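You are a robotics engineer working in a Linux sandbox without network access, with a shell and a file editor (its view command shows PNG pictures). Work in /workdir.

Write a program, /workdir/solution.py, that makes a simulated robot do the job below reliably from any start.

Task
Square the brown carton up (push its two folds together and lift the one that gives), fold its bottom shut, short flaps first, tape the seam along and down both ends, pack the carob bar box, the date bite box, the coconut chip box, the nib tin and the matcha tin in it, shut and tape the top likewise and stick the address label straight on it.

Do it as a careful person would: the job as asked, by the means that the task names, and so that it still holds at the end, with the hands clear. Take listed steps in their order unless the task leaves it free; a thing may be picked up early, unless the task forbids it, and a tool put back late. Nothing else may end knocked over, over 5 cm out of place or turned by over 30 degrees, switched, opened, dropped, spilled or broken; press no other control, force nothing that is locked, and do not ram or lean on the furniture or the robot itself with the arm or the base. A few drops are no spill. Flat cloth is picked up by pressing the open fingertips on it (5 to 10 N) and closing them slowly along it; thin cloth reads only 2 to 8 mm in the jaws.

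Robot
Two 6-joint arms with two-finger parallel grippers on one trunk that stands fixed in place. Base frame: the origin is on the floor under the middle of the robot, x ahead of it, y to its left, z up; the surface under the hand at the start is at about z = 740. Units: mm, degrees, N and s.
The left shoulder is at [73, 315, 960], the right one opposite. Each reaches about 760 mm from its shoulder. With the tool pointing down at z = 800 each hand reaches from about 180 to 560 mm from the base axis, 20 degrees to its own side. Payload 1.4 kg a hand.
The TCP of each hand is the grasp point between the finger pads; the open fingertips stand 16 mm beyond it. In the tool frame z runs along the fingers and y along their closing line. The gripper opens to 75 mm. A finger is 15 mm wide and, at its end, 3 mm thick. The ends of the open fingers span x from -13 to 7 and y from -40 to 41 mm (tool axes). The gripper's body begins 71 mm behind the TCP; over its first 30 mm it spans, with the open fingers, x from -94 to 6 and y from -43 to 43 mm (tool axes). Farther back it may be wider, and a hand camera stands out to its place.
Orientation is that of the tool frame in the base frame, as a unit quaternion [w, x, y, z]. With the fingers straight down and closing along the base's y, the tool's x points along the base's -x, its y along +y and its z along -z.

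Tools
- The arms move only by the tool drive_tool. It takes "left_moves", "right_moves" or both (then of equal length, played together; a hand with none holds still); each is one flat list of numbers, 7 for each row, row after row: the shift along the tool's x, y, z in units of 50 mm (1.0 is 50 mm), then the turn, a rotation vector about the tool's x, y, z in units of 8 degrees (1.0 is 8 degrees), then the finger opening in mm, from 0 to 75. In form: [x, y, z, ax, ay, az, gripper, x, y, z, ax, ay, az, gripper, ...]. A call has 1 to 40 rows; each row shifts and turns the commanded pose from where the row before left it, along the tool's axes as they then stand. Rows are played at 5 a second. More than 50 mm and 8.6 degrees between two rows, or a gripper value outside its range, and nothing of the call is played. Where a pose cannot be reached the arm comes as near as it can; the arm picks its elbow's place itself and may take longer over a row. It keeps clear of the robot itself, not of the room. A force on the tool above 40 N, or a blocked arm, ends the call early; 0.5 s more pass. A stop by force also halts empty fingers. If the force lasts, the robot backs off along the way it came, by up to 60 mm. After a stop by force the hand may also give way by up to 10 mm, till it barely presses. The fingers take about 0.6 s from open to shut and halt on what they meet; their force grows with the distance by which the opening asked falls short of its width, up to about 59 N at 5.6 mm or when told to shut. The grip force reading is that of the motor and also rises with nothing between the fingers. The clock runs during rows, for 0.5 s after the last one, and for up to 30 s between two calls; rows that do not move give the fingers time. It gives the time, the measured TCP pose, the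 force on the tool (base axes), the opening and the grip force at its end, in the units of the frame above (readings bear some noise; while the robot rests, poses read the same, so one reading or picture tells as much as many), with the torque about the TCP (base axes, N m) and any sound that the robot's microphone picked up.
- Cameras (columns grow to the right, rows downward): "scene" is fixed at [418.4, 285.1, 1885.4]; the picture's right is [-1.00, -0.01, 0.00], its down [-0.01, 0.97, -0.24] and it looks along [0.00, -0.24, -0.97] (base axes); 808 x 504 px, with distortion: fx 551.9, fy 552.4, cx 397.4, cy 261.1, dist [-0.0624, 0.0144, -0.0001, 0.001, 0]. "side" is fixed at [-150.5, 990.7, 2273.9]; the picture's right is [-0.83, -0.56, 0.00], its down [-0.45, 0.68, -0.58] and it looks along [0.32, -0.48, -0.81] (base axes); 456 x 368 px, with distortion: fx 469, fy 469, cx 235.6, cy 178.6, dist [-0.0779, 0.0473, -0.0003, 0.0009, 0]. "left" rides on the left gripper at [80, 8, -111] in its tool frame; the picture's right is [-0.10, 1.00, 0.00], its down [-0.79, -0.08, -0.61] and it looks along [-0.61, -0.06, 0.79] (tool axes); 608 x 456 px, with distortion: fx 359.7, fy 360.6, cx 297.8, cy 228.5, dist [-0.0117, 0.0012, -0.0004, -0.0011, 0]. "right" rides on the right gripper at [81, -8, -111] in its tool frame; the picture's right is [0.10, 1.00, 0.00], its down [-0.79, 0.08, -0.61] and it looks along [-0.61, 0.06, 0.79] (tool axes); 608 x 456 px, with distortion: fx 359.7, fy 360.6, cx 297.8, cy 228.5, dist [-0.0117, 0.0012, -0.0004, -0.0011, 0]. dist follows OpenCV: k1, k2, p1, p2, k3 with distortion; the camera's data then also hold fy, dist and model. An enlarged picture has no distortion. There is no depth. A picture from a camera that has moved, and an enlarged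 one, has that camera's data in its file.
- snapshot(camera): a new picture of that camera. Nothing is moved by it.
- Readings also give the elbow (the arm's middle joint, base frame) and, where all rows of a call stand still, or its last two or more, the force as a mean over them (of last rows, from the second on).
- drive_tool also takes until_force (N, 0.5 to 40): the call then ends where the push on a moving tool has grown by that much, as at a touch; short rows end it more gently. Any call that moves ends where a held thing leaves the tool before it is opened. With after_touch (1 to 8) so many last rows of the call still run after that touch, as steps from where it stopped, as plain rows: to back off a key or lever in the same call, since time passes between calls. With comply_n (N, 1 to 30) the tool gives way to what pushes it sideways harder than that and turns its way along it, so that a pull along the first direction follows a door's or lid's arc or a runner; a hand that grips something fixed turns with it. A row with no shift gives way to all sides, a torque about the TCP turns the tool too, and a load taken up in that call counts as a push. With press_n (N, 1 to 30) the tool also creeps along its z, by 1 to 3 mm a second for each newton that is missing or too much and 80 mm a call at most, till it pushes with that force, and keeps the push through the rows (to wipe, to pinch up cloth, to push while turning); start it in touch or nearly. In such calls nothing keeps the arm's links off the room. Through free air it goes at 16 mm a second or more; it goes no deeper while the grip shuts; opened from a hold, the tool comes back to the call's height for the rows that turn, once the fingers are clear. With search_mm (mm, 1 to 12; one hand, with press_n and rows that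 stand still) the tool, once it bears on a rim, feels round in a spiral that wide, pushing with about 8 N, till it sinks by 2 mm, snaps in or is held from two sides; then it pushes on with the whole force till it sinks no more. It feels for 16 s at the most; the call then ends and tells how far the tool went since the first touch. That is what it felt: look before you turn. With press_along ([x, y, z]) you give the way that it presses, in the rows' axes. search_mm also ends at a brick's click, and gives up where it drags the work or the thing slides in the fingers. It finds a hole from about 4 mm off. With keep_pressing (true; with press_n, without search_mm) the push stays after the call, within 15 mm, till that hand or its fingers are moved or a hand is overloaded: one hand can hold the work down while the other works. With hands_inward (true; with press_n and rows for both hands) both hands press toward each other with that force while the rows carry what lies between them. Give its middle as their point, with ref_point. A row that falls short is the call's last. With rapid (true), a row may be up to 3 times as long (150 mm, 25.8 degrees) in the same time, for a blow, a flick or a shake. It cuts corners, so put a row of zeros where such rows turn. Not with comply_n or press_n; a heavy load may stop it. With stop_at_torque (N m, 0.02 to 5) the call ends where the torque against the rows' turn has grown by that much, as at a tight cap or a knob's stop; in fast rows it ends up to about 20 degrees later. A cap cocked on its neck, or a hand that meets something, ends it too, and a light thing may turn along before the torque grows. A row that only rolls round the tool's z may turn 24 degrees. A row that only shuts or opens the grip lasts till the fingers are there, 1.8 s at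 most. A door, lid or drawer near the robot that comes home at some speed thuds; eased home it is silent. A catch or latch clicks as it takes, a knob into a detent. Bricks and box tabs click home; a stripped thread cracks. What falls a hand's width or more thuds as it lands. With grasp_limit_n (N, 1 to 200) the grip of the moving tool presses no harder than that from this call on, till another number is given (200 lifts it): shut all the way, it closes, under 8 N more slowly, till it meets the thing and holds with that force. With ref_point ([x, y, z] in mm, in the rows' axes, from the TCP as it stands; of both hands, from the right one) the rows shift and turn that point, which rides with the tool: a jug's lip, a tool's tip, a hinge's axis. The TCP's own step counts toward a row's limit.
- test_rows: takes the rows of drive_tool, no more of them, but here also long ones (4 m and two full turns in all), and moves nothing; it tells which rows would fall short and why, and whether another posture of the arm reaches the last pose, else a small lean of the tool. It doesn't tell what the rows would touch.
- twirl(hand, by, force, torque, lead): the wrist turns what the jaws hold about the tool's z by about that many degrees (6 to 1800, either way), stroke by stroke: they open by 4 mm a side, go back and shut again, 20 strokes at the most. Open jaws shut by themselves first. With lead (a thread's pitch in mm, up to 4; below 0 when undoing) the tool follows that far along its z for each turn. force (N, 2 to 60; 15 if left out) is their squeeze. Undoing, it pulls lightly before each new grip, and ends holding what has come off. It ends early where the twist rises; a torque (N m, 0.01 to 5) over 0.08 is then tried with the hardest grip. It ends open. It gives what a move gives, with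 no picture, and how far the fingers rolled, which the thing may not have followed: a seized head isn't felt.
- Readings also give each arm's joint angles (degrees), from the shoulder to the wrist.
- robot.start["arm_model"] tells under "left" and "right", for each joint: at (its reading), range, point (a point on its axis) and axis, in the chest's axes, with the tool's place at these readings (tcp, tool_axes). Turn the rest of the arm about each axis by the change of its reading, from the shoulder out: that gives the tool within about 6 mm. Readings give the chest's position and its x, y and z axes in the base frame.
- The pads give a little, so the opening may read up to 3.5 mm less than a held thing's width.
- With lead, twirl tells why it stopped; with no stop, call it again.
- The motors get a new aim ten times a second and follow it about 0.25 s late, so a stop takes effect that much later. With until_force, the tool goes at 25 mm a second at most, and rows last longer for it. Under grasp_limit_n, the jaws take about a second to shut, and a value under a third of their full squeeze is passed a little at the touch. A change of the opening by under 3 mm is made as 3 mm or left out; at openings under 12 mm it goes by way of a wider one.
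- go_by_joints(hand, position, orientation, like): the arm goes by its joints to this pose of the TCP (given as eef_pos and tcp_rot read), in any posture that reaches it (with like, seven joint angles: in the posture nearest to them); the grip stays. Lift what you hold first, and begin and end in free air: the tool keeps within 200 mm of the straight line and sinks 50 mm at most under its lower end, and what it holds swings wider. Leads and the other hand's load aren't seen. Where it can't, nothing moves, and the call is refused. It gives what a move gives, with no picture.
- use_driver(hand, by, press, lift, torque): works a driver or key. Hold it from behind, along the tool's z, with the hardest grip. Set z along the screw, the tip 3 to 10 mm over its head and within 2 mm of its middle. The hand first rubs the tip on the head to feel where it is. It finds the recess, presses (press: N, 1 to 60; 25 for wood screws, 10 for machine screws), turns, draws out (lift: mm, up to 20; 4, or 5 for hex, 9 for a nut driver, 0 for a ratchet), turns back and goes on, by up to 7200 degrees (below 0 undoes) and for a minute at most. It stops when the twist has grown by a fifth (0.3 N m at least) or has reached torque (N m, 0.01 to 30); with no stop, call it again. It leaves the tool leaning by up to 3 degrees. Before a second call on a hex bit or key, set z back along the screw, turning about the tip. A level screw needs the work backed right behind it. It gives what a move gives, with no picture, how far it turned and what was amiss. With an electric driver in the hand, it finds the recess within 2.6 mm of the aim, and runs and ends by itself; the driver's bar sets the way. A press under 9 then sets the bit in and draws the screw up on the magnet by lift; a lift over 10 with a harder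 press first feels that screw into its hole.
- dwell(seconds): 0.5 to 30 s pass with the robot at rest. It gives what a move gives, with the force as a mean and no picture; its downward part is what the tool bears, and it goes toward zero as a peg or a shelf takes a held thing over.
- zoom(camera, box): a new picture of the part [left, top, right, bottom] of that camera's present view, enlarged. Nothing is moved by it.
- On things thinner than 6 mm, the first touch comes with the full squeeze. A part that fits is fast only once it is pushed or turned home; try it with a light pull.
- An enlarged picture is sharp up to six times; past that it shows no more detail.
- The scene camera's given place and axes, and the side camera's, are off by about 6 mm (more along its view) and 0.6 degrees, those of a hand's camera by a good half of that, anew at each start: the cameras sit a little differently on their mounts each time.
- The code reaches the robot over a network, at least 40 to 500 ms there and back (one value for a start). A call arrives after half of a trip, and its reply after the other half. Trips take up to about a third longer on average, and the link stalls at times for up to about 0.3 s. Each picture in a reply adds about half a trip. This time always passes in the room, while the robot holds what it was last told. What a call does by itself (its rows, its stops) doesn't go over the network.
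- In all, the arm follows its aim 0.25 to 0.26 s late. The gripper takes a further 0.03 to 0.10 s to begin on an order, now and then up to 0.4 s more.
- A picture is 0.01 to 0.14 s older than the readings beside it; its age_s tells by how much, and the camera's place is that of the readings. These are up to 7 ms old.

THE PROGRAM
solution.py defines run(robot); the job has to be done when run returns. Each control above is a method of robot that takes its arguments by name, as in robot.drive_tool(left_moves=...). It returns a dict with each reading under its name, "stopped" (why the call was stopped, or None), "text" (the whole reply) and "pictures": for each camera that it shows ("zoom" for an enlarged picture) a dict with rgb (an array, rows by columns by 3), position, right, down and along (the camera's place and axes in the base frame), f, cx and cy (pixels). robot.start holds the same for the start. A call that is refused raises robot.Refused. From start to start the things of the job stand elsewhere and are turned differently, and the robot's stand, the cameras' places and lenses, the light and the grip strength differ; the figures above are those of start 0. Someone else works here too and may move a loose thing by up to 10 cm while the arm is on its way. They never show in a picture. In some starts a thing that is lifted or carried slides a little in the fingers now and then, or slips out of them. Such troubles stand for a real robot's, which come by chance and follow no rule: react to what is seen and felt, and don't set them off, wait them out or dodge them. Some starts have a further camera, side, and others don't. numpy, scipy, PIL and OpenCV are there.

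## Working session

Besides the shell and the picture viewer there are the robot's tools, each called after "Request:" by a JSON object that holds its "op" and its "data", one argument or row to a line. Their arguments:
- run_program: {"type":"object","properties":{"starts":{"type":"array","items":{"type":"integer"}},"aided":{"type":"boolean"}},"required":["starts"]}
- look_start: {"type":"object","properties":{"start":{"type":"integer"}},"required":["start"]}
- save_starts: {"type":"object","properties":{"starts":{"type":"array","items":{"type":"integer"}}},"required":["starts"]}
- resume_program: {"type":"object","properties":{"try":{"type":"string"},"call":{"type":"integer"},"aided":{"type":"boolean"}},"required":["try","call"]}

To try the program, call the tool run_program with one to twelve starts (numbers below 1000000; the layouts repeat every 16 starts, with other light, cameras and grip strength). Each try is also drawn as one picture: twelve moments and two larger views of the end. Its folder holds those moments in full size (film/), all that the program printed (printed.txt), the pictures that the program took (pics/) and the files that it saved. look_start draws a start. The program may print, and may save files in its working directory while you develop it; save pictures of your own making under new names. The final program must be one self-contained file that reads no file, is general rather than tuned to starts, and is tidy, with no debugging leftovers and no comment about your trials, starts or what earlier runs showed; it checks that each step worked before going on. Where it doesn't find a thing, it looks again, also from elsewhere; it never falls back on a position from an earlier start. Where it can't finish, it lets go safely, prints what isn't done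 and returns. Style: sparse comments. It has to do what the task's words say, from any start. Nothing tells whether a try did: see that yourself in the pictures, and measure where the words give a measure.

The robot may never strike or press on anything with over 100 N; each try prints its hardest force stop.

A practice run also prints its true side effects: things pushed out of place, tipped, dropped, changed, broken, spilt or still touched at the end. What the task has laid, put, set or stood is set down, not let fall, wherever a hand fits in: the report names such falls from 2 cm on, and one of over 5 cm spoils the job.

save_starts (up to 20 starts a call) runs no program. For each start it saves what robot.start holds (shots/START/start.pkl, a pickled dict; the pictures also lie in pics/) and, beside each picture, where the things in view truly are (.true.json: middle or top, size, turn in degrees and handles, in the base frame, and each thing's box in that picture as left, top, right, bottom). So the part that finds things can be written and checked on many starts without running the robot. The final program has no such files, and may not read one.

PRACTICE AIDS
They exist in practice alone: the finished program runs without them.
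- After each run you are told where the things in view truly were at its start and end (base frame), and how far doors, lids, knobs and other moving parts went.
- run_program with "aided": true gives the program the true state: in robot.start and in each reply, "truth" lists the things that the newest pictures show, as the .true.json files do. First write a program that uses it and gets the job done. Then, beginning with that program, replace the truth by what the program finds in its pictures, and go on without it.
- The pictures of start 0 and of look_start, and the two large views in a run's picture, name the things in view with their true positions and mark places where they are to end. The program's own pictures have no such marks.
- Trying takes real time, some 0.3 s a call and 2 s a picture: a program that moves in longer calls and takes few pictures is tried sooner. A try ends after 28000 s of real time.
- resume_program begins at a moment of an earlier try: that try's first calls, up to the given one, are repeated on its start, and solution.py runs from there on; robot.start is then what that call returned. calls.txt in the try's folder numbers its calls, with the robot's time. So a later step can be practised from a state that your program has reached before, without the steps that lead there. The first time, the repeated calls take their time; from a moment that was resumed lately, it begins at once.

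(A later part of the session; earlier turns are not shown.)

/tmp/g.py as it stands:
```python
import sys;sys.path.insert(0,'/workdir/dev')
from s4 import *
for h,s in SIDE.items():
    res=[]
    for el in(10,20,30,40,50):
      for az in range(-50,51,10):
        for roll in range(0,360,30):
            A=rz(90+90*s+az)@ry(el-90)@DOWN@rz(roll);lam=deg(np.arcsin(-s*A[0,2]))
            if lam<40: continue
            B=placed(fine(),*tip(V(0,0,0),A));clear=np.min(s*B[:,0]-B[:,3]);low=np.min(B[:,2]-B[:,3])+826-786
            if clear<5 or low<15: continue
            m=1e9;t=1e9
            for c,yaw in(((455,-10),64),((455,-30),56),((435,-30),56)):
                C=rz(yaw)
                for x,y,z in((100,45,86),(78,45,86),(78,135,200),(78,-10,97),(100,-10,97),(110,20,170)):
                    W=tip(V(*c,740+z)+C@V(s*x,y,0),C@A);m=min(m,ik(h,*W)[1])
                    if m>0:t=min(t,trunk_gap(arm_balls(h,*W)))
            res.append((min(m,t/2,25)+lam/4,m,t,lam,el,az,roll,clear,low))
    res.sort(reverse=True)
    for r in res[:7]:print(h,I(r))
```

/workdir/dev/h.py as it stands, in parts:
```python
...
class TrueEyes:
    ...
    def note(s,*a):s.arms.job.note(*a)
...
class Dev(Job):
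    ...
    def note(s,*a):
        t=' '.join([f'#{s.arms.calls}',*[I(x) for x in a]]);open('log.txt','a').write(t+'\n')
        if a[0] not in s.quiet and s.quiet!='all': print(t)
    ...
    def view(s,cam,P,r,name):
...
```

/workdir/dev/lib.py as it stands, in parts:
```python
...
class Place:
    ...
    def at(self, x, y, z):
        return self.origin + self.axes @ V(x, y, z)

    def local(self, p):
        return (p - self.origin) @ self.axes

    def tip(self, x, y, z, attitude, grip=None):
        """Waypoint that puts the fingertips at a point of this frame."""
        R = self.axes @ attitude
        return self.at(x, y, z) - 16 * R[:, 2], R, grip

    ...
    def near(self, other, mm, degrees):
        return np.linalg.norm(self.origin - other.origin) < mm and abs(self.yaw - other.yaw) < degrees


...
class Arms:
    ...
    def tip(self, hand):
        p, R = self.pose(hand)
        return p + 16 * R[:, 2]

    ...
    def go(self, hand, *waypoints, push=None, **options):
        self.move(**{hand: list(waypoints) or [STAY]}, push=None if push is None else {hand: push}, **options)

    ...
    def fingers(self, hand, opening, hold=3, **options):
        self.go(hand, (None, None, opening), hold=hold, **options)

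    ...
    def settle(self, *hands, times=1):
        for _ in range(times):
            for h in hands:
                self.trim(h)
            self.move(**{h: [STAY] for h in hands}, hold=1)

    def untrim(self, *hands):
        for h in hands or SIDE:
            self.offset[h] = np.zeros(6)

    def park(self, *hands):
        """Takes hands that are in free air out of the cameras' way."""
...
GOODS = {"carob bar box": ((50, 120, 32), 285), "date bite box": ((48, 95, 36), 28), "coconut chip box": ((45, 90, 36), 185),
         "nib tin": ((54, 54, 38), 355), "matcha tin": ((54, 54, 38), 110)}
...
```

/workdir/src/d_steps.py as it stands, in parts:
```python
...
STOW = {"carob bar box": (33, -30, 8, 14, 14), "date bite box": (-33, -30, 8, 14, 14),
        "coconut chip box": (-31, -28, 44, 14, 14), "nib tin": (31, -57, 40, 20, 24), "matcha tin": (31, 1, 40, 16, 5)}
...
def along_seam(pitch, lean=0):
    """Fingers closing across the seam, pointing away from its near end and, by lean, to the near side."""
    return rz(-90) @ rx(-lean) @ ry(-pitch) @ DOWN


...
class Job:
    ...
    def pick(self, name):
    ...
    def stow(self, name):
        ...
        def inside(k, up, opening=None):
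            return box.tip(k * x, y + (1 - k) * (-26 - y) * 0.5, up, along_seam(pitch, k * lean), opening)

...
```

```bash
cd /workdir && cat src/d_steps.py
```

```text
FOLD_AT = Place(390, -8, 17)  # both hands reach the short flaps here
TAPE_AT = Place(445, -20, 60)  # here the gun passes the holding arm
ROLLER, ROLL = V(141.5, -50.5, 0), V(37, 8.5, 0)  # in the gun's frame
GUN_Z = 37
TURN_GRIP, TAPE_GRIP = V(-52, -17.5, 0), V(-38, -17.5, 0)
TURN_HAND, TAPE_HAND = ry(-18) @ DOWN, ry(-10) @ DOWN @ rz(180)
CLAMP_HAND = {"left": rz(210) @ ry(-60) @ DOWN @ rz(-45), "right": rz(15) @ ry(-55) @ DOWN @ rz(100)}
LEAN = 20  # the far long flap stays at this angle over the short flaps
# Where each good goes in the carton (across, along, underside), and the hand's pitch as it takes and leaves it
STOW = {"carob bar box": (33, -30, 8, 14, 14), "date bite box": (-33, -30, 8, 14, 14),
        "coconut chip box": (-31, -28, 44, 14, 14), "nib tin": (31, -57, 40, 20, 24), "matcha tin": (31, 1, 40, 16, 5)}
HOLD = 21  # N with which the left hand keeps the carton down


def along_seam(pitch, lean=0):
    """Fingers closing across the seam, pointing away from its near end and, by lean, to the near side."""
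    return rz(-90) @ rx(-lean) @ ry(-pitch) @ DOWN


def on_flap(half, angle, r, off):
    """Outward and upward place of a point that stands off a flap's outer face."""
    a = rad(angle)
    return half - r * np.sin(a) + off * np.cos(a), r * np.cos(a) + off * np.sin(a)


class Job:
    def __init__(self, robot):
        self.arms = Arms(robot)
        self.eyes = Eyes(self.arms)
        self.box = self.gun = self.gun_home = None
        self.top = TALL

    def survey(self):
        self.arms.park()
        self.eyes.survey()
        self.box, self.gun_home = self.eyes.flat(), self.eyes.gun()
        self.gun = self.gun_home

    def slide(self, start, end, z, half, across):
        """Slides a flat-topped thing from start to end under the fingertips of both hands."""
        arms = self.arms

        def tips(k, up):
            frame, pair = start.towards(end, k), {}
            for h, s in SIDE.items():
                p = frame.origin + rz(across + (k - 0.5) * (end.yaw - start.yaw)) @ V(0, s * half, z + up)
                far = p - shoulder(h)
                R = rz(heading(far)) @ ry(-np.interp(np.hypot(*far[:2]), [400, 540], [12, 26])) @ DOWN
                pair[h] = (p - 16 * R[:, 2], R, 0)
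            return pair

        arms.move(**both(tips(0, 110)), by_joints=True, hold=0)
        arms.move(**both(tips(0, 25)), hold=0)
        arms.move(**both(tips(0, 3)), speed=6, hold=0)
        arms.move(push={h: -4 * UP for h in SIDE})
        way = {h: tips(1, 0)[h][0] - tips(0, 0)[h][0] for h in SIDE}
        push = {h: 3 * w / max(np.linalg.norm(w), 10) - 3.5 * UP for h, w in way.items()}
        arms.move(**both(*[tips(k, 3) for k in np.linspace(0, 1, 7)[1:]]), speed=7, push=push, hold=3)
        arms.move(push=FREE)
        arms.move(**both(tips(1, 25), tips(1, 110)), speed=20, hold=0)

    def lay_out(self):
        low, high = self.eyes.free_span
        y = np.clip(-25, low + 295, high - 145) if high - low > 440 else (low + high) / 2 + 75
        goal = Place(max(400, self.eyes.table_front + 90), y - 75, 0)
        for _ in range(7):
            middle = self.box.moved(y=-75)
            if middle.near(goal, 15, 6):
                return
            end = Place(*goal.origin[:2], middle.yaw + np.clip(-middle.yaw, -40, 40))
            self.slide(middle, end, 9, 95, 0)
            self.arms.park()
            self.box = self.eyes.flat(end.moved(y=75))
        raise Trouble("the flat carton would not slide into place")

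    def square(self):
        """Pushes the folds together and swings the one that rises over, a little past square."""
        arms, flat = self.arms, self.box
        C = flat.axes

        def folds(gap, z, lean):
            return {"left": flat.tip(0, 115 + gap, z[0], rx(-22) @ rz(25) @ ry(-10) @ DOWN, 0),
                    "right": flat.tip(0, -265 - gap, z[1], rx(-lean) @ rz(-25 * (lean < 0)) @ ry(-10) @ DOWN, 0)}

        def squeeze(left, down, right):
            return {"left": C @ V(0, -left, -down), "right": C @ V(0, right, 0)}

        def backstop(t):
            k = np.clip((t - 24) / 48, 0, 1)
            return flat.tip(0, 115, floor[0], rx(-22 - 13 * k) @ rz(25 - 25 * k) @ ry(-10) @ DOWN)

        def lifter(t):
            c, s = np.cos(rad(t)), np.sin(rad(t))
            A = rx(-max(8, heading((220 + 150 * c, 150 * s)) - 8)) @ ry(-10 - t / 9) @ DOWN
            return flat.tip(*V(0, -113 - 150 * c, floor[1] + 150 * s) + A[:, 2] * np.clip((t - 15) * 0.7, 0, 20), A)

        def swing(start, end, force, hold=0):
            ts = np.linspace(start, end, abs(end - start) // 3 + 1)[1:]
            diagonal = unit(V(0, 220 + 150 * np.cos(rad(end)), -150 * np.sin(rad(end))))
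            arms.move(left=[backstop(t) for t in ts], right=[lifter(t) for t in ts], hold=hold,
                      push={"left": C @ V(0, -0.7 * force, -5), "right": force * C @ diagonal})

        arms.move(**both(folds(16, (150, 150), -12)), by_joints=True, hold=0)
        for lean, rise in [(-12, 5), (-12, 4), (10, 0), (-12, 6), (-12, 3), (10, 1), (-12, 7), (-12, 5)]:
            arms.move(**both(folds(16, (25, 25), lean)), hold=0)
            arms.move(**both(folds(16, (-4, -4), lean)), speed=12)
            floor = V(*[arms.tip(h)[2] - TABLE for h in SIDE])
            z = floor + V(0, rise)
            arms.move(**both(folds(16, z, lean)), speed=3)
            arms.move(**both(folds(0, z, lean)), speed=4, push=squeeze(4, 3, 3))
            arms.move(hold=3, push=squeeze(12, 6, 13))
            if np.linalg.norm(arms.tip("left") - arms.tip("right")) > 352:
                arms.move(**both(folds(0, z + V(0, 8), lean)), speed=2, hold=3, ramp=6, push=squeeze(30, 13, 35))
                arms.go("right", folds(-3, z + V(0, 32), lean)["right"], speed=3, hold=0)
                swing(15, 24, 10)
                swing(24, 51, 4)
                swing(51, 72, 3, 2)
                lag = (arms.aim["right"][0] - arms.pose("right")[0]) @ C[:, 1]
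                self.note("square", lean, rise, floor, lag)
                if lag < 32:
                    break
                swing(72, 15, 3)
            arms.move(**both(folds(0, z + V(0, 2), lean)), speed=8, push=squeeze(4, 3, 3))
            arms.move(**both(folds(18, z + 3, lean)), speed=6, push=FREE)
        else:
            raise Trouble("neither fold of the carton would rise")
        swing(72, 114, 4)
        arms.shift("right", C @ V(0, 48, -15), speed=6)
        arms.dwell(7)
        p, stop = arms.aim["right"][0], backstop(114)[0]
        arms.go("right", (p + C @ V(0, -110, 35), None, None), (p + C @ V(0, -210, 45), None, None),
                speed=12, hold=0, push=FREE["right"])
        arms.move(push=FREE)
        arms.move(left=[(stop + C @ V(0, 20, 30), None, None), (stop + C @ V(0, 70, 170), None, None)],
                  right=[(p + C @ V(0, -220, 100), None, None)], hold=0)
        arms.park()
        self.box, angle = self.eyes.tube(flat)
        if abs(angle - 90) > 15:
            raise Trouble("the carton is not square")

    def stand(self):
        """Lifts the lying carton by its upper bottom flap and stands it bottom up."""
        arms, tube = self.arms, self.box
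        goal = FOLD_AT.moved(x=5, y=-5, yaw=-2)

        def hand(pitch):
            return ry(-pitch) @ DOWN @ rz(-90)

        def holding(x, z):
            return goal.tip(*V(x, 0, z) - 35 * hand(20)[:, 2], hand(20))

        A = hand(45)
        inward, across = A[:, 2], unit(V(1, 0, 1))
        edge = V(-125.5, 0, 155) + 40 * inward + 20 * across
        arms.go("right", tube.tip(*edge - 90 * inward + 40 * UP, A, 75), by_joints=True, hold=0)
        arms.go("right", tube.tip(*edge - 60 * inward, A), tube.tip(*edge, A), speed=15)
        arms.go("right", tube.tip(*edge + 72 * across, A), speed=12, hold=0)
        arms.fingers("right", 0)
        self.note("flap", arms.width("right"))
        arms.go("right", holding(-65, 245), speed=14, spin=4)
        arms.go("right", *[holding(228 * np.sin(rad(a)) - 75, 228 * np.cos(rad(a))) for a in (10, 20, 30, 41)], speed=12)
        arms.fingers("right", 75)
        arms.shift("right", 10 * UP - 75 * arms.aim["right"][1][:, 2])
        arms.park()
        self.box = self.eyes.box(goal, self.top, 0, 0)

    def tow(self, goal, spot, attitude):
        """Takes the carton, which the left hand has by a flap, to the goal."""
        path = [self.box.towards(goal, k).tip(*spot, attitude) for k in (0.25, 0.5, 0.75, 1)]
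        self.arms.go("left", *path, speed=8, spin=3)
        self.arms.settle("left")
        self.box = goal

    def let_flap_go(self, spot, lean):
        arms = self.arms
        arms.fingers("left", 50)
        arms.untrim("left")
        arms.shift("left", self.box.axes @ ry(-lean) @ V(0, 25, 95 - spot[2] + self.top), speed=12, hold=0)
        arms.park("left")

    def drag(self, goal, short, lean, mm=15, degrees=4):
        """Moves the open carton by its far long flap, which leans inward by lean."""
        arms, A = self.arms, along_seam(35, -lean)
        spot = V(76.7, 40, self.top - 2) + ry(-lean) @ V(0, 0, 45)
        for _ in range(4):
            if self.box.near(goal, mm, degrees):
                return
            arms.go("left", self.box.tip(*spot + ry(-lean) @ V(0, 35, 55), A, 70), by_joints=True, hold=0)
            arms.go("left", self.box.tip(*spot, A), speed=12)
            arms.fingers("left", 0, grasp_limit_n=200)
            self.tow(goal, spot, A)
            self.let_flap_go(spot, lean)
            self.box = self.eyes.box(goal, self.top, short, lean)
        raise Trouble("the carton would not move into place")

    def fold(self, half, hinge, finger, off, end):
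        """Folds two opposite flaps inward at once; the push follows the angle and radius that the hands read."""
        arms, box = self.arms, self.box
        out = {h: s * (V(0, 1, 0) if half > 100 else V(1, 0, 0)) for h, s in SIDE.items()}

        def radius(a):
            return np.interp(a, [30, 90], [58, 50])

        def pair(a, away=0, up=0):
            tips = {}
            for h in SIDE:
                x, z = on_flap(half, a, radius(a), off[h])
                spot, attitude, grip = finger(h, a)
                tips[h] = box.tip(*spot + out[h] * (x + away) + UP * (hinge + z + up), attitude, grip)
            return tips

        arms.move(**both(pair(0, 22, 50)), by_joints=True, hold=0)
        arms.move(**both(pair(0, 22)), speed=10)
        arms.settle(*SIDE)
        arms.move(**both(pair(0)), speed=10)
        force, angle, stalled = {h: V(2, 0) for h in SIDE}, dict.fromkeys(SIDE, 0), 0
        while min(angle.values()) < end and stalled < 5:
            least = min(angle.values())
            goal = min(least + 14, end + 6)
            c, s = np.cos(rad(goal - 6)), np.sin(rad(goal - 6))
            push = {h: box.axes @ (f[0] * (-c * out[h] - s * UP) + f[1] * (c * UP - s * out[h])) for h, f in force.items()}
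            arms.move(**both(pair(goal)), speed=8, hold=1, ramp=2, push=push)
            for h in SIDE:
                p = box.local(arms.tip(h)) - finger(h, goal)[0]
                x, z = half - p @ out[h], p[2] - hinge
                r = np.hypot(x, z)
                angle[h] = deg(np.arctan2(x, z) + np.arcsin(min(1, off[h] / r)))
                force[h] = np.clip(force[h] + V((goal - angle[h] - 3) * 0.22, (radius(angle[h]) - r) * 0.2), [1, -5], [17, 6])
            self.note("fold", goal, angle, force)
            stalled = stalled + 1 if min(angle.values()) < least + 1.5 else 0
        arms.untrim()
        arms.move(**both(pair(end - 20, 0, 4), pair(45, 10, 20), pair(20, 10, 55)), speed=15, hold=0, push=FREE)
        arms.park()

    def fold_short(self):
        def finger(h, a):
            return V(10, 0, 0), rz(90 - 90 * SIDE[h]) @ along_seam(27, -12 * SIDE[h]), 0

        self.drag(FOLD_AT, 0, 0, 25, 8)
        self.fold(111.7, self.top - 5.7, finger, {"left": 7, "right": 7}, 98)
        self.box = self.eyes.box(self.box, self.top, 55, 0)

    def trap_short(self):
        """Presses the short flaps flat and, as they would spring back, bends the far long flap over their edges."""
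        arms, box, top = self.arms, self.box, self.top

        def bridge(z):
            return box.tip(-18, 59, top + z, rz(6) @ along_seam(-44), 0)

        def pinch(lean, r=34, opening=0, place=box):
            return place.tip(*V(76.7, 70, top - 2) + ry(-lean) @ V(0, 0, r), along_seam(48, -lean), opening)

        arms.go("right", bridge(105), by_joints=True, hold=0)
        arms.go("right", bridge(62), speed=15)
        arms.settle("right")
        arms.go("right", bridge(-4), speed=8, push=-5 * UP, ramp=9)
        arms.settle("right")
        self.eyes.fit()
        arms.go("left", pinch(0, 115, 60), by_joints=True, hold=0)
        arms.go("left", pinch(0, opening=60), speed=12)
        arms.settle("left")
        arms.fingers("left", 0, grasp_limit_n=200)
        arms.go("left", pinch(13), pinch(26), spin=4)
        self.eyes.fit()
        arms.untrim("right")
        arms.go("right", bridge(40), speed=12, hold=0, push=FREE["right"])
        arms.shift("right", box.axes @ V(-10, -50, 70), hold=0)
        arms.park("right")
        self.eyes.fit()
        arms.go("left", *[pinch(lean) for lean in (40, 54, 68)], spin=4, hold=3)
        self.eyes.fit()
        arms.go("left", *[pinch(lean) for lean in (54, 38, LEAN)], spin=5, hold=0)
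        arms.go("left", *[pinch(LEAN, place=box.towards(TAPE_AT, k)) for k in (0.25, 0.5, 0.75, 1)], speed=8, spin=3)
        arms.settle("left")
        self.eyes.fit()
        arms.fingers("left", 50)
        arms.untrim("left")
        arms.go("left", pinch(LEAN, 115, 50, TAPE_AT), speed=12, hold=0)
        arms.park("left")
        self.box = self.eyes.box(TAPE_AT, top, 88, LEAN)

    def fold_long(self):
        def finger(h, a):
            return V(0, 35, 0), *((along_seam(27, 25), 0) if h == "left" else (ry(-33) @ DOWN, 70))

        self.drag(TAPE_AT, 88, LEAN)
        self.fold(76.7, self.top - 2, finger, {"left": 6, "right": 7}, 88)
        self.box = self.eyes.box(self.box, self.top, 88, 48)

    def at_gun(self, place, spot, attitude, up, grip=None):
        return place.at(*spot + UP * (GUN_Z + up)), place.axes @ attitude, grip

    def grasp_gun(self, spot, attitude):
        arms = self.arms
        arms.go("right", self.at_gun(self.gun, spot, attitude, 120, 60), by_joints=True, spin=8, hold=0)
        arms.go("right", self.at_gun(self.gun, spot, attitude, 35))
        arms.settle("right")
        arms.go("right", self.at_gun(self.gun, spot, attitude, 0), speed=8)
        arms.fingers("right", 0, hold=4, grasp_limit_n=200)
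        self.note("handle", arms.width("right"))
        arms.untrim("right")
        arms.go("right", self.at_gun(self.gun, spot, attitude, 24), speed=6, push=3.5 * UP)

    def lay_gun(self, place, spot, attitude):
        arms = self.arms
        arms.go("right", self.at_gun(place, spot, attitude, 24), speed=10, spin=5)
        arms.settle("right", times=2)
        arms.go("right", self.at_gun(place, spot, attitude, 0), speed=5, push=FREE["right"], ramp=9)
        arms.fingers("right", 60)
        arms.untrim("right")
        arms.go("right", self.at_gun(place, spot, attitude, 120), hold=0)
        arms.park("right")
        self.gun = self.eyes.gun(place)

    def turn_gun(self, goal):
        self.grasp_gun(TURN_GRIP, TURN_HAND)
        self.lay_gun(goal, TURN_GRIP, TURN_HAND)

    def ready_gun(self):
        """Turns the gun about its roll until the hand can take it the way that taping needs."""
        roll = self.gun.at(*ROLL)
        for turn in range(0, 120, 4):
            goal = Place(*(roll - rz(self.gun.yaw + turn) @ ROLL)[:2], self.gun.yaw + turn)
            twist = ik("right", *self.at_gun(goal, TAPE_GRIP, TAPE_HAND, 0)[:2])[0][5]
            if 0 < twist < (107 if turn else 111):
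                return self.turn_gun(goal) if turn else None
        raise Trouble("the tape gun lies out of reach")

    def hold_shut(self):
        """Presses both long flaps down, one finger on each, beyond the middle of the seam."""
        arms, A = self.arms, along_seam(25)
        arms.go("left", self.box.tip(0, 57, self.top + 95, A, 70), by_joints=True, hold=0)
        arms.go("left", self.box.tip(0, 57, self.top + 55, A), speed=15)
        arms.settle("left")
        for up, share, opening in ((35, 0, 70), (22, 0.25, 62), (10, 0.5, 56), (0, 0.8, 54), (0, 1, 54)):
            arms.go("left", self.box.tip(0, 57, self.top + up, A, opening), speed=8, hold=1, ramp=2, push=-HOLD * share * UP)
            arms.trim("left", [UP], 0.5)
        self.note("shut", self.box.local(arms.tip("left")) - self.top * UP)

    def hold_aside(self):
        arms, A = self.arms, along_seam(20, 22)
        arms.untrim("left")
        arms.shift("left", self.box.axes @ V(0, 25, 25), speed=6, hold=0, push=FREE["left"])
        arms.go("left", self.box.tip(60, 60, self.top + 25, A, 0), self.box.tip(57, 15, self.top + 20, A), speed=10)
        arms.settle("left")
        arms.go("left", self.box.tip(57, 15, self.top - 2, A), speed=6, hold=0)
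        arms.go("left", push=-HOLD * UP, ramp=4, hold=3)

    def with_gun(self, y, z, tilt):
        """Pose of the hand that has the gun's roller over the seam, z above the carton's top."""
        A = self.box.axes @ np.array([[0, 0, -1], [0, -1, 0], [-1, 0, 0]]) @ rz(-tilt)
        return self.box.at(0, y, self.top + z) + A @ (TAPE_GRIP - self.roller), A @ TAPE_HAND, None

    def roll(self, *points, force=(0, 0), contact=None, gain=0.5, **options):
        """Takes the roller through (y, z, tilt) with a force along y and z; gives the y and z that it reached."""
        arms, box = self.arms, self.box
        path = [self.with_gun(*point) for point in points]
        lever, push = box.at(0, points[-1][0], self.top + points[-1][1]) - path[-1][0], box.axes @ V(0, *force)
        brace = -HOLD * UP - np.clip(force[0], -5, 6) * box.axes[:, 1]
        arms.move(right=path, push={"right": np.r_[push + 4 * UP, np.cross(lever / 1000, push)], "left": brace}, **options)
        if gain:
            arms.trim("right", [box.axes[:, contact]] if contact else [], gain, lever)
        p, R = arms.pose("right")
        at = box.local(p + R @ TAPE_HAND.T @ (self.roller - TAPE_GRIP)) - self.top * UP
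        self.note("roll", points[-1], force, "->", at, " ".join(arms.sounds[self.heard:]))
        self.heard = len(arms.sounds)
        return at[1:]

    def run_tape(self):
        arms, roll = self.arms, self.roll
        arms.go("right", self.with_gun(-150, 30, 10), by_joints=True, hold=0, push=4 * UP)
        roll((-150, -10, 10), speed=15, gain=0.8)
        roll((-145, -45, 10), speed=10, gain=0.8)
        roll((-136, -62, 10), speed=6)
        loose = arms.offset["right"]
        y, z = roll((-122, -62, 10), force=(3, 0), contact=1, speed=4, hold=3)
        roll((y, -62, 10), force=(8, 0), contact=1)
        for height in (-44, -28, -12):
            y, z = roll((y - 3, height, 10), force=(7.5, 0), contact=1, speed=4)
        wall, arms.offset["right"] = y - 4, loose
        for height in range(-4, 32, 6):
            y, z = roll((wall + np.clip(height, 0, 8), height, 10), force=(1.5, 0), gain=0, speed=3)
            if y > wall + 10 and z > 0:
                break
        else:
            raise Trouble("the roller did not get over the near edge")
        y, top = roll((max(y, wall + 22), z + 2, 10), force=(1, 0), gain=0, speed=3, hold=0)
        y, top = roll((y + 8, 12, 10), force=(2, -7), contact=2, speed=3)
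        for along, tilt in ((wall + 62, 6), (wall + 96, 0)):
            y, top = roll((along, top, tilt), force=(1, -7), contact=2, speed=6, spin=3)
        self.hold_aside()
        for along, tilt in ((-5, -10), (20, -22), (45, -35), (75, -50), (wall + 226, -57)):
            y, top = roll((along, top, tilt), force=(0, -7), contact=2, speed=6, spin=3)
        for along in wall + np.arange(233, 280, 6):
            y, z = roll((along, top - 2, -57), force=(0, -4), gain=0, speed=3)
            if z < top - 9:
                break
        else:
            raise Trouble("the roller did not get over the far edge")
        y, z = roll((y - 2, top - 28, -57), force=(-3, -1), contact=1, speed=3)
        for depth in (34, 54, 74):
            y, z = roll((y + 3, top - depth, -57), force=(-7.5, 0), contact=1, speed=4)
        del arms.sounds[:]
        self.heard = 0
        for tilt in (-50, -43, -36, -29, -22):
            roll((y + 4, top - 74, tilt), force=(-5, 0), gain=0, spin=3, hold=1)
            if "snap" in arms.sounds:
                break
        else:
            raise Trouble("the tape did not tear off")
        roll((y + 40, top - 66, tilt), (y + 45, 40, tilt), (y, 75, -25), gain=0, speed=12, hold=0)

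    def tape(self):
        arms = self.arms
        self.roller, self.heard = ROLLER, 0
        self.grasp_gun(TAPE_GRIP, TAPE_HAND)
        arms.go("right", self.at_gun(self.gun, TAPE_GRIP, TAPE_HAND, 140), hold=0)
        self.hold_shut()
        self.run_tape()
        arms.untrim("left")
        arms.shift("left", self.box.axes @ V(15, 0, 25), speed=6, hold=0, push=FREE["left"])
        arms.shift("left", self.box.axes @ V(40, 20, 30), hold=0)
        arms.go("right", self.with_gun(0, 85, -10), hold=0)
        arms.untrim("right")
        arms.go("right", self.at_gun(self.gun, TAPE_GRIP, TAPE_HAND, 150), by_joints=True, hold=0)
        arms.park("left")
        self.lay_gun(self.gun, TAPE_GRIP, TAPE_HAND)
        self.box = self.eyes.box(self.box, self.top, 90, 90)

    def clamped(self, place, y, z, gap=-2):
        return {h: place.tip(s * (78.5 + gap), y, z, CLAMP_HAND[h], 0) for h, s in SIDE.items()}

    def clamp(self, y, z, force):
        """Holds the carton between the fingertips of both hands, on its long walls."""
        arms, box = self.arms, self.box
        arms.move(**both(self.clamped(box, y, z + 130, 50)), by_joints=True, hold=0)
        arms.move(**both(self.clamped(box, y, z + 15, 30)), speed=20, hold=0)
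        arms.move(**both(self.clamped(box, y, z, 14)), speed=8)
        arms.settle(*SIDE, times=2)
        arms.move(**both(self.clamped(box, y, z)), speed=4, hold=0)
        arms.move(push={h: -s * force * box.axes[:, 0] for h, s in SIDE.items()}, ramp=4, hold=4)

    def unclamp(self, place, y, z):
        arms = self.arms
        arms.move(**both(self.clamped(place, y, z, 3)), push=FREE, ramp=4, hold=3)
        arms.untrim()
        arms.move(**both(self.clamped(place, y, z + 5, 28), self.clamped(place, y, z + 130, 50)), speed=15, hold=0)
        arms.park()

    def turn_over(self):
        """Lifts the carton off centre, so that it swings round, and sets it down on its taped end."""
        arms, box = self.arms, self.box
        self.clamp(45, 88, 13)
        for y, z in ((55, 120), (80, 160), (110, 185), (130, 204), (125, 186), (90, 180), (45, 162), (10, 133), (-12, 98)):
            arms.move(**both(self.clamped(box, y, z)), speed=8, hold=1)
            for h in SIDE:
                arms.trim(h, [box.axes[:, 0]], 0.4)
        self.unclamp(box, -12, 98)
        self.top = SHORT
        self.box = self.eyes.box(box.moved(y=28), self.top, 0, 0)

    def pick(self, name):
        arms, A = self.arms, along_seam(STOW[name][3])
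        width = GOODS[name][0][0]
        good = self.eyes.good(name)
        opening = min(75, width + 20)
        arms.go("left", good.tip(0, 0, 125, A, opening), by_joints=True, hold=0)
        arms.go("left", good.tip(0, 0, 70, A), speed=15)
        arms.settle("left")
        arms.go("left", good.tip(0, 0, 21, A), speed=9)
        arms.settle("left")
        arms.fingers("left", 0, hold=5, grasp_limit_n=11)
        self.note("width", arms.width("left"), width)
        arms.untrim("left")
        arms.go("left", good.tip(0, 0, 60, A), speed=8, hold=0)
        arms.go("left", good.tip(0, 0, 215, A), speed=20, hold=0)

    def stow(self, name):
        arms, box = self.arms, self.box
        x, y, z, _, pitch = STOW[name]
        lean = -13 * np.sign(x)

        def inside(k, up, opening=None):
            return box.tip(k * x, y + (1 - k) * (-26 - y) * 0.5, up, along_seam(pitch, k * lean), opening)

        arms.go("left", box.tip(0, -26, 215, along_seam(14)), speed=20, spin=4)
        arms.settle("left")
        arms.go("left", inside(0.4, 135), inside(0.8, 105), speed=10, spin=4, hold=0)
        arms.go("left", inside(1, z + 48), speed=8, spin=4)
        arms.settle("left")
        arms.go("left", inside(1, z + 12), speed=6)
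        self.note("stow", box.local(arms.tip("left")), arms.width("left"))
        self.eyes.good(name)
        arms.fingers("left", arms.width("left") + 11)
        arms.untrim("left")
        arms.go("left", inside(1, z + 55), inside(0.7, 115), inside(0.3, 150), inside(0, 205), speed=12, hold=0)

    def pack(self):
        self.drag(FOLD_AT, 0, 0)
        for name in GOODS:
            self.pick(name)
            self.stow(name)
            self.arms.park("left")
            self.box = self.eyes.box(self.box, self.top, 0, 0)
            self.eyes.good(name)
```

```bash
cd /workdir && cat dev/h.py build.py mont.py dev/g.py && sed -n 80,120p dev/core.py && cat solution.py
```

```text
"""development harness: truth-backed eyes, notes, resume"""
import sys,pickle,glob
from lib import *
import lib
from PIL import Image
np.set_printoptions(precision=1,suppress=True,linewidth=200)
def I(v):
    if isinstance(v,dict): return '/'.join(I(x) for x in v.values())
    if isinstance(v,Place): return I([*v.origin[:2],v.yaw])
    if isinstance(v,str): return v
    return ','.join(str(int(round(x))) for x in np.atleast_1d(v))
Place.__repr__=lambda s:I(s)
sys.path.insert(0,'/workdir/dev')
from core import project,rays,on_plane
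class DevArms(Arms):
    calls=0;job=None
    def __init__(s,robot): super().__init__(robot);s.truth={};s.take(robot.start)
    def take(s,r):
        for t in r.get('truth') or []: s.truth[t['name'].replace('brown carton ','')]=dict(t,seen=s.calls)
    def call(s,control,**kw):
        s.calls+=1;r=super().call(control,**kw);s.take(r)
        if r.get('stopped'):print('  STOP',s.calls,r['stopped'][:160])
        for l in r['text'].split('\n'):
            if control=='drive_tool' and not l.startswith(('left_','right_','chest','time_s','left joints','right joints','truth','stop','heard')): print('  ##',s.calls,l[:200])
        return r
    def move(s,left=None,right=None,**kw):
        for h,W in(('left',left),('right',right)):
            W=[(w[0],s.aim[h][1] if w[1] is None else w[1]) for w in W or [] if w[0] is not None]
            if W and margin(h,W)<2: w=min(W,key=lambda w:ik(h,*w)[1]);print('  !! reach',s.calls,h,I(margin(h,W)),I(w[0]),I(ik(h,*w)[0]))
        s.job.save();super().move(left,right,**kw);s.job.save()
    def dwell(s,t): super().dwell(t);s.job.save()
class TrueEyes:
    def __init__(s,arms): s.arms=arms
    def snap(s,*cams):
        for c in cams or('scene','side'):
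            if c in s.arms.robot.start.get('pictures',{c:0}) or c!='side' or s.arms.robot.start['time_s']>0:
                try:s.arms.call('snapshot',camera=c)
                except Trouble:pass
        return {k:t for k,t in s.arms.truth.items() if t['seen']>=s.arms.calls-1}
    def survey(s):
        s.snap();T=s.arms.truth;g=[V(*T[k]['centre']) for k in('carob bar box','coconut chip box')];b=g[0]+(g[1]-g[0])*110/155
        s.table_front=b[0]-175;s.free_span=(T['red tape gun']['centre'][1]+90,b[1]-80);s.note('span',s.free_span,s.table_front)
    def note(s,*a):s.arms.job.note(*a)
    def flat(s,guess=None):
        t=s.snap()['brown carton'];p=Place(*t['centre'][:2],wrap(t['yaw']+90));s.note('flat',p);return p
    def gun(s,guess=None):
        s.snap();t=s.arms.truth['red tape gun'];p=Place(*t['centre'][:2],t['yaw']);s.note('gun',p,t['tilt']);return p
    def good(s,name):
        s.snap('scene','left');t=s.arms.truth[name];p=Place(*t['centre'][:2],wrap(t['yaw']+90,180) if 'box' in name else 88)
        s.note(name,s.arms.job.box.local(V(*t['centre'])),wrap(t['yaw']+90-s.arms.job.box.yaw,180),t.get('tilt',0),'old'*(t['seen']<s.arms.calls-1));return p
    def fit(s,show=True):
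        T=s.snap();M={'brown carton':V(-76.5,0,0),'back wall':V(76.5,0,0),'left wall':V(0,111.5,0),'right wall':V(0,-111.5,0)}
        for e,k0 in(('top',1),('bottom',-1)):
            for n,d in(('front',V(-1,0,0)),('back',V(1,0,0)),('left',V(0,1,0)),('right',V(0,-1,0))):
                k=f'{n} {e} flap'
                if k in T: a=rad(T[k]['now']);M[k]=d*(V(76.5,111.5,0)-36*np.sin(a))+V(0,0,k0*(51+36*np.cos(a)))
        ks=[k for k in M if k in T];A=np.array([M[k] for k in ks]);B=np.array([T[k]['centre'] for k in ks])
        U,S,Vt=np.linalg.svd((B-B.mean(0)).T@(A-A.mean(0)));R=U@Vt;c=B.mean(0)-R@A.mean(0);yaw=heading(R[:,1])-90
        if show:s.note('box',c,wrap(yaw-45,180)+45,'top',R[:,2]*100,' '.join(''.join(w[0] for w in k.split()[:2])+f"{T[k]['now']:.0f}" for k in sorted(ks,key=lambda x:x.split()[1:2]+[x]) if 'now' in T[k] and k not in('back wall',)))
        s.T=T;return c,wrap(yaw-45,180)+45,R
    def tube(s,guess):
        c,yaw,R=s.fit();return Place(*c[:2],yaw),[s.T[k]['now'] for k in('left wall','right wall','back wall') if k in s.T][0]
    def box(s,guess,top,short,long):
        c,yaw,R=s.fit();assert abs(R[2,2])>.97;return Place(*c[:2],yaw)
class Dev(Job):
    quiet=()
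    def __init__(s,robot,eyes=TrueEyes):
        old=lib.Arms,lib.Eyes;lib.Arms,lib.Eyes=DevArms,eyes;super().__init__(robot);lib.Arms,lib.Eyes=old;s.arms.job=s
        if robot.start['time_s']>0:
            key=s.key();best=(1e9,None)
            for f in sorted(glob.glob('/workdir/runs/*/state2.pkl'))[::-1][:60]:
                with open(f,'rb') as fh:
                    try:
                        while 1:
                            k,v=pickle.load(fh);e=np.abs(k-key).sum()
                            if e<best[0]-1e-6 or (e<best[0]+1e-6 and best[2]==f): best=(e,v,f)
                    except EOFError: pass
            for o,d in zip((s,s.arms,s.eyes),pickle.loads(best[1])): o.__dict__.update(d)
            print('resumed at',s.arms.calls,'err',round(best[0],2));assert best[0]<6
    def key(s): n=s.arms.now;return np.r_[n['time_s'],n['left_eef_pos'],n['right_eef_pos']]
    def save(s):
        v=[{k:x for k,x in o.__dict__.items() if k not in('arms','eyes','robot','now','job','quiet','cams','note')} for o in(s,s.arms,s.eyes)]
        with open('state2.pkl','ab') as f: pickle.dump((s.key(),pickle.dumps(v)),f)
    def note(s,*a):
        t=' '.join([f'#{s.arms.calls}',*[I(x) for x in a]]);open('log.txt','a').write(t+'\n')
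        if a[0] not in s.quiet and s.quiet!='all': print(t)
    def do(s,*names):
        for n in names:
            try: n() if callable(n) else getattr(s,n)()
            except Trouble as e:
                import traceback;print('TROUBLE',s.arms.calls,e,[f.name for f in traceback.extract_tb(e.__traceback__)][1:]);return False
            s.save();print(f"== {getattr(n,'__name__',n)} done #{s.arms.calls} t{s.arms.now['time_s']:.0f}")
        return True
    def view(s,cam,P,r,name):
        if not hasattr(s,'cams'): s.cams={}
        if cam in SIDE or cam not in s.cams: s.cams[cam]=s.arms.call('snapshot',camera=cam)['pictures'][cam]
        c=p=s.cams[cam]
        if r:
            uv=project(c,P);k=max(15,r*c['f']/((np.array(P)-c['position'])@c['along']));H,W=c['rgb'].shape[:2];uv=np.clip(uv,20,[W-20,H-20])
            p=s.arms.call('zoom',camera=cam,box=[int(x) for x in(max(0,uv[0]-k),max(0,uv[1]-k),min(W,uv[0]+k),min(H,uv[1]+k))])['pictures']['zoom']
        Image.fromarray(p['rgb']).save(name+'.png');pickle.dump((p,dict(s.arms.truth),{k:v for k,v in s.arms.now.items() if k not in('pictures','truth')}),open(name+'.pkl','wb'))
import glob,sys
code=''.join(open(f).read() for f in sorted(glob.glob('/workdir/src/*.py')))
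open('/workdir/dev/lib.py','w').write(code)
if len(sys.argv)>1 and sys.argv[1]=='final': open('/workdir/solution.py','w').write(code)
else: open('/workdir/solution.py','w').write("import sys;sys.path.insert(0,'/workdir/dev')\nfrom h import *\n"+sys.stdin.read())
import sys,glob,os
from PIL import Image,ImageDraw
# mont.py cols width names...   (names relative to the newest run unless they hold a slash)
run=os.environ.get('RUN') or sorted(glob.glob('/workdir/runs/*'))[-1]
cols,w=int(sys.argv[1]),int(sys.argv[2]);fs=[]
for n in sys.argv[3:]:
    fs+=sorted(glob.glob(n if '/' in n else f'{run}/{n}.png'))
ims=[Image.open(f).convert('RGB') for f in fs]
ims=[i.resize((w,round(i.height*w/i.width)),Image.LANCZOS) for i in ims]
h=max(i.height for i in ims);rows=-(-len(ims)//cols)
W=Image.new('RGB',(cols*w,rows*h))
for k,(i,f) in enumerate(zip(ims,fs)):
    W.paste(i,((k%cols)*w,(k//cols)*h));ImageDraw.Draw(W).text(((k%cols)*w+3,(k//cols)*h+2),os.path.basename(f)[:-4],fill=(255,255,0),stroke_width=1,stroke_fill=(0,0,0))
W.save('/workdir/pics/m.png');print(run,W.size)
import sys;sys.path.insert(0,'/workdir/dev')
from h import *
def chain(a,b,n,r0,r1=None): return np.c_[np.linspace(a,b,n),np.linspace(r0,r0 if r1 is None else r1,n)]
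def fine(g=0):
    """spheres in the tool frame, origin at the fingertips"""
    w=g/2;P=[chain(V(-44,0,-182),V(-44,0,-136),3,33),chain(V(-20,0,-141),V(65,0,-129),6,7),[[80,0,-127,21]]]
    for s in(1,-1):
        P+=[chain(V(-86,s*35,-96),V(-2,s*35,-96),6,9),chain(V(-86,s*35,-111),V(-2,s*35,-111),4,9),
            chain(V(4,s*(w+4),-21),V(2,s*(w+23),-82),5,3,5),chain(V(-20,s*(w+2),-21),V(-42,s*(w+10),-58),3,3,4),chain(V(-42,s*(w+10),-58),V(-88,s*(w+23),-84),3,4)]
    return np.vstack(P)
def gap(B,c,F,half):
    d=np.abs((B[:,:3]-c)@F)-half;return np.min(np.linalg.norm(np.maximum(d,0),axis=1)+np.minimum(d.max(1),0)-B[:,3])
def placed(B,tip,R): return np.c_[B[:,:3]@R.T+tip,B[:,3]]
    """Shoulder, elbow, wrist pitch, wrist centre, TCP and tool axes for joint angles."""
    s = SIDE[hand]
    Z = rz(-s * q[0])
    a = V(60, 300 * s, 960) + Z @ V(20, 0, 0)
    b = a + Z @ ry(q[1]) @ V(0, 0, 264)
    c = b + Z @ ry(q[1] + q[2] - 90) @ V(245, 0, 60)
    P = Z @ ry(q[1] + q[2] + q[3] - 180)
    w = c + P @ V(0, 0, -74)
    R = P @ rx(s * (q[4] - 90)) @ rz(s * q[5]) @ DOWN
    return a, b, c, w, w + R @ V(44, 0, 166.3), R


def project(c, P):
    d = np.asarray(P, float) - c["position"]
    z = np.maximum(d @ c["along"], 1e-3)
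    x, y = d @ c["right"] / z, d @ c["down"] / z
    if c.get("dist") is not None:
        k1, k2, p1, p2, k3 = c["dist"]
        r = np.minimum(x * x + y * y, 2.5)
        g = 1 + k1 * r + k2 * r * r + k3 * r ** 3
        x, y = x * g + 2 * p1 * x * y + p2 * (r + 2 * x * x), y * g + p1 * (r + 2 * y * y) + 2 * p2 * x * y
    return np.stack([c["cx"] + c["f"] * x, c["cy"] + c.get("fy", c["f"]) * y], -1)


def rays(c, uv):
    uv = np.asarray(uv, float)
    n = np.stack([(uv[..., 0] - c["cx"]) / c["f"], (uv[..., 1] - c["cy"]) / c.get("fy", c["f"])], -1)
    if c.get("dist") is not None:
        n = cv2.undistortPoints(n.reshape(-1, 1, 2), np.eye(3), np.asarray(c["dist"], float)).reshape(n.shape)
    return n[..., :1] * c["right"] + n[..., 1:] * c["down"] + c["along"]


def on_plane(c, uv, z):
    d = rays(c, uv)
    return c["position"] + d * ((z - c["position"][2]) / d[..., 2:])


def jacobian(hand, q):
    """TCP velocity (m) and spin for one radian of each joint."""
    p, R = links(hand, q)[4:]
    J = np.zeros((6, 6))
import sys;sys.path.insert(0,'/workdir/dev')
from h import *
def run(robot):
    j=Dev(robot);j.quiet=();a=j.arms
    for name in list(GOODS)[:2]:
        A=along_seam(14);good=j.eyes.good(name)
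        a.go("left", good.tip(0, 0, 125, A, 70), by_joints=True, hold=0)
        a.go("left", good.tip(0, 0, 70, A), speed=15)
        a.settle("left")
        print(I(good.local(a.tip('left'))));j.view('left',None,0,name[0]+'1')
        a.go("left", good.tip(0, 0, 21, A), speed=9)
        a.settle("left")
        print(I(good.local(a.tip('left'))),I(a.now['left_wrist_force']),I(a.now['left_joint angles']));j.view('left',None,0,name[0]+'2');j.view('side',a.tip('left')+20*UP,70,name[0]+'3')
        a.untrim();a.go("left", good.tip(0, 0, 125, A), speed=15)
```

```bash
cd /workdir && python - <<'E'
import re
s=open('src/d_steps.py').read()
a=s.index('    def pick(self, name):');b=s.index('    def stow(self, name):')
s=s[:a]+'''    def pick(self, name):
        arms, A = self.arms, along_seam(STOW[name][3])
        width = GOODS[name][0][0]
        good = self.eyes.good(name)
        opening = min(75, width + 20)
        arms.go("left", good.tip(0, 0, 125, A, opening), by_joints=True, hold=0)
        for _ in range(4):
            arms.go("left", good.tip(0, 0, 70, A), speed=15)
            arms.settle("left")
            good, before = self.eyes.good(name), good
            if good.near(before, 6, 5):
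                break
        arms.go("left", good.tip(0, 0, 21, A), speed=9)
        self.note("lag", good.local(arms.tip("left")))
        arms.settle("left")
        arms.fingers("left", 0, hold=5, grasp_limit_n=11)
        self.note("width", arms.width("left"), width)
        arms.untrim("left")
        arms.go("left", good.tip(0, 0, 60, A), speed=8, hold=0)
        arms.go("left", good.tip(0, 0, 215, along_seam(14)), speed=20, hold=0)

'''+s[b:]
s=s.replace('''inside(0.3, 150), inside(0, 205), speed=12, hold=0)''','''inside(0.3, 150), box.tip(0, -26, 205, along_seam(14)),
                speed=12, hold=0)''')
open('src/d_steps.py','w').write(s)
E
python build.py <<'E'
def run(robot):
    j=Dev(robot);j.quiet=('fold','roll');a=j.arms
    j.box=j.eyes.box(0,0,0,0)
    def pk():
        for name in GOODS:
            j.pick(name);j.stow(name);a.park('left')
        j.box=j.eyes.box(0,0,0,0)
    ok=j.do(pk)
    j.view('scene',j.box.at(0,0,100),160,'a')
    ok=ok and j.do('fold_short','trap_short','fold_long')
    j.view('scene',j.box.at(0,0,100),160,'b')
    ok=ok and j.do('tape')
    j.view('scene',j.box.at(0,0,100),160,'c');j.view('side',j.box.at(0,0,100),160,'d')
E
sed -i 's/            self.eyes.good(name)\n//' src/d_steps.py; ls runs | tail -3
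```

```text
091_start9
092_start9
093_start9
```

Request:
{"op": "resume_program", "data": {
  "try": "092_start9",
  "call": 240,
  "aided": true
}}

```text
start 9: the program ran to its end; ended at 827 s after 281 calls; force stops 0; side effects: none; picture: runs/094_start9/film.png
truly, at the start (base frame, mm): brown carton middle [396.0, -24.0, 742.0], turned -99.0 degrees; carob bar box middle [319.0, 270.0, 764.0], turned -92.0 degrees; brown carton inside top [352.0, -18.0, 818.0], turned -99.0 degrees; date bite box middle [399.0, 267.0, 766.0], turned -92.0 degrees; coconut chip box middle [474.0, 265.0, 766.0], turned -92.0 degrees; nib tin middle [547.0, 308.0, 767.0], turned -92.0 degrees; matcha tin middle [544.0, 218.0, 767.0], turned -92.0 degrees; address label middle [749.0, -386.0, 815.0], turned -64.0 degrees; brown carton front bottom flap middle [308.0, -11.0, 742.0], turned to 0.0 degrees (shut 90.0, open 0.0); brown carton left bottom flap middle [317.0, 23.0, 748.0], turned to 0.0 degrees (shut 90.0, open 0.0); brown carton back bottom flap middle [285.0, -159.0, 751.0], turned to 0.0 degrees (shut 90.0, open 0.0); brown carton left wall middle [401.0, 10.0, 748.0], turned to 2.0 degrees (shut 90.0, open 0.0); brown carton back wall middle [373.0, -172.0, 751.0], turned to 178.0 degrees (shut 90.0, open 0.0); brown carton front top flap middle [484.0, -38.0, 742.0], turned to 0.0 degrees (shut 90.0, open 0.0); brown carton left top flap middle [485.0, -3.0, 748.0], turned to 0.0 degrees (shut 90.0, open 0.0); brown carton back top flap middle [461.0, -186.0, 751.0], turned to 0.0 degrees (shut 90.0, open 0.0)
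truly, at the end (base frame, mm): brown carton middle [401.0, -84.0, 792.0], turned 149.0 degrees; carob bar box middle [478.0, 0.0, 762.0], turned -30.0 degrees; date bite box middle [444.0, -60.0, 764.0], turned -29.0 degrees; coconut chip box middle [437.0, -63.0, 800.0], turned -31.0 degrees; nib tin middle [502.0, -14.0, 799.0], turned -123.0 degrees; matcha tin middle [450.0, 14.0, 796.0], turned -120.0 degrees; address label middle [749.0, -386.0, 815.0], turned -64.0 degrees; red tape gun middle [449.0, -451.0, 777.0], turned 42.0 degrees; snack board middle [429.0, 266.0, 744.0], turned -92.0 degrees; tape gun board middle [451.0, -444.0, 744.0], turned -77.0 degrees; brown carton front top flap middle [421.0, -52.0, 843.0], turned to 90.2 degrees (shut 90.0, open 0.0); brown carton right top flap middle [377.0, 20.0, 839.0], turned to 89.9 degrees (shut 90.0, open 0.0); brown carton right wall middle [344.0, 39.0, 792.0], turned to 89.6 degrees (shut 90.0, open 0.0); brown carton left top flap middle [503.0, -56.0, 839.0], turned to 89.9 degrees (shut 90.0, open 0.0); brown carton back top flap middle [460.0, 15.0, 843.0], turned to 90.2 degrees (shut 90.0, open 0.0); brown carton back wall middle [479.0, 48.0, 792.0], turned to 90.4 degrees (shut 90.0, open 0.0)
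truly, parts that move: brown carton front bottom flap turns from 90 (shut) to 0 (open) degrees: 0 at the start, 0 to 90.2 on the way, 90 at the end; brown carton left bottom flap turns from 90 (shut) to 0 (open) degrees: 0 at the start, 0 to 89.9 on the way, 89.8 at the end; brown carton back bottom flap turns from 90 (shut) to 0 (open) degrees: 0 at the start, 0 to 90.2 on the way, 90 at the end; brown carton left wall turns from 90 (shut) to 0 (open) degrees: 2 at the start, 2 to 89.6 on the way, 89.6 at the end; brown carton back wall turns from 90 (shut) to 0 (open) degrees: 178 at the start, 90.4 to 178 on the way, 90.4 at the end; brown carton front top flap turns from 90 (shut) to 0 (open) degrees: 0 at the start, -15 to 90.3 on the way, 90.2 at the end; brown carton left top flap turns from 90 (shut) to 0 (open) degrees: 0 at the start, -2.8 to 104.2 on the way, 89.9 at the end; brown carton back top flap turns from 90 (shut) to 0 (open) degrees: 0 at the start, -1.5 to 90.3 on the way, 90.2 at the end
resumed at 242 err 0.8
#244 box 391,-10,791 19 top 1,0,100 ft1 lt1 rt1 lw90 rw90
#246 carob bar box 23,288,24 -21 0 
#251 carob bar box 27,258,24 -21 0 
#255 carob bar box 27,258,24 -21 0 
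#256 lag -4,-1,20
#258 width 50 50
#266 stow 31,-28,27 50
#268 carob bar box 35,-24,29 1 14 
#274 date bite box 97,259,26 -21 0 
#279 date bite box 97,259,26 -21 0 
#280 lag 0,0,21
#282 width 48 48
#290 stow -34,-30,25 48
#292 date bite box -28,-26,29 3 11 
#298 coconut chip box 167,233,26 -21 0 
#303 coconut chip box 167,233,26 -21 0 
#304 lag 1,0,21
#306 width 44 45
#314 stow -32,-29,61 44
#316 coconut chip box -28,-25,65 2 11 
#322 nib tin 251,250,27 -21 0 
#327 nib tin 251,250,27 -21 0 
#328 lag -1,1,21
#330 width 52 54
  !! reach 331 left -2 543,308,971 -1,56,22,88,89,-3
#338 stow 33,-57,59 52
#340 nib tin 35,-53,65 89 14 
#346 matcha tin 218,166,27 -21 0 
#351 matcha tin 218,166,27 -21 0 
#352 lag -1,0,22
#354 width 52 54
  !! reach 355 left -4 540,218,971 10,60,15,91,92,7
#362 stow 30,2,55 52
#364 matcha tin 33,3,63 89 17 
#370 box 393,-10,791 19 top 1,0,100 ft1 lt-2 rt-0 lw90 rw90
== pk done #370 t585
#393 box 393,-10,791 19 top 1,0,100 ft1 lt49 rt53 lw90 rw90
== fold_short done #393 t615
#400 box 393,-3,792 18 top 0,0,100 fb90 rb90 bt-2 ft1 lt104 rt90 rw90
#407 box 392,-3,792 18 top 0,0,100 fb90 rb90 bt24 ft1 lt104 rt90 rw90
#413 box 391,-3,792 19 top 0,0,100 bb90 rb90 bt24 ft1 lt82 rt84 rw90
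#416 box 389,-7,793 18 top -1,-1,100 bb90 rb90 bt64 ft-15 lt88 rt88 rw90
#421 box 439,-23,792 59 top 0,0,100 bb90 fb90 rb90 bt20 ft-2 lt81 rt82 rw90
#427 box 438,-22,791 59 top 0,0,100 bt20 ft-2 lt81 rt82 rw90
== trap_short done #427 t662
#450 box 440,-18,791 59 top 1,0,100 bt45 ft46 lt87 rt87 rw90
== fold_long done #450 t690
#456 handle 22
#466 shut -1,58,-2
#518 gun 449,-451,42 0
#520 box 440,-18,790 59 top 1,1,100 bt90 ft90 lt90 rt90 rw90
== tape done #520 t826
```

```bash
cd /workdir && python mont.py 4 380 a b c d && grep roll runs/094_start9/log.txt | tail -32 | cut -c1-90
```

```text
/workdir/runs/094_start9 (1520, 311)
#468 roll -150,-10,10 0,0 -> -7,-140,-17 snap
#469 roll -145,-45,10 0,0 -> -4,-144,-46 
#470 roll -136,-62,10 0,0 -> 2,-135,-61 
#471 roll -122,-62,10 3,0 -> 3,-121,-62 rip
#472 roll -121,-62,10 8,0 -> 6,-117,-62 
#473 roll -124,-44,10 8,0 -> 5,-118,-43 snap rip
#474 roll -121,-28,10 8,0 -> 4,-117,-28 rip
#475 roll -120,-12,10 8,0 -> 3,-117,-12 rip
#476 roll -121,-4,10 2,0 -> 4,-120,-2 
#477 roll -119,2,10 2,0 -> 4,-119,1 
#478 roll -113,8,10 2,0 -> 4,-110,10 
#479 roll -99,12,10 1,0 -> 2,-88,13 
#480 roll -80,12,10 2,-7 -> 5,-72,11 rip
#481 roll -59,11,6 1,-7 -> 3,-66,11 rip
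#482 roll -25,11,0 1,-7 -> 2,-26,11 rip
#488 roll -5,11,-10 0,-7 -> 0,-11,11 rip
#489 roll 20,11,-22 0,-7 -> 0,20,11 rip
#490 roll 45,11,-35 0,-7 -> 0,49,9 rip rip
#491 roll 75,9,-50 0,-7 -> 1,77,8 rip
#492 roll 105,8,-57 0,-7 -> 0,106,7 rip rip
#493 roll 112,5,-57 0,-4 -> 0,113,8 
#494 roll 118,5,-57 0,-4 -> -4,130,-13 
#495 roll 128,-21,-57 -3,-1 -> -3,129,-27 
#496 roll 132,-27,-57 -8,0 -> -4,127,-26 rip
#497 roll 130,-47,-57 -8,0 -> 1,126,-37 
#498 roll 129,-67,-57 -8,0 -> 1,127,-62 rip snap rip
#499 roll 131,-67,-50 -5,0 -> 4,128,-64 
#500 roll 131,-67,-43 -5,0 -> 5,128,-66 
#501 roll 131,-67,-36 -5,0 -> 5,129,-64 rip snap
#502 roll 127,75,-25 0,0 -> -6,122,66 
```

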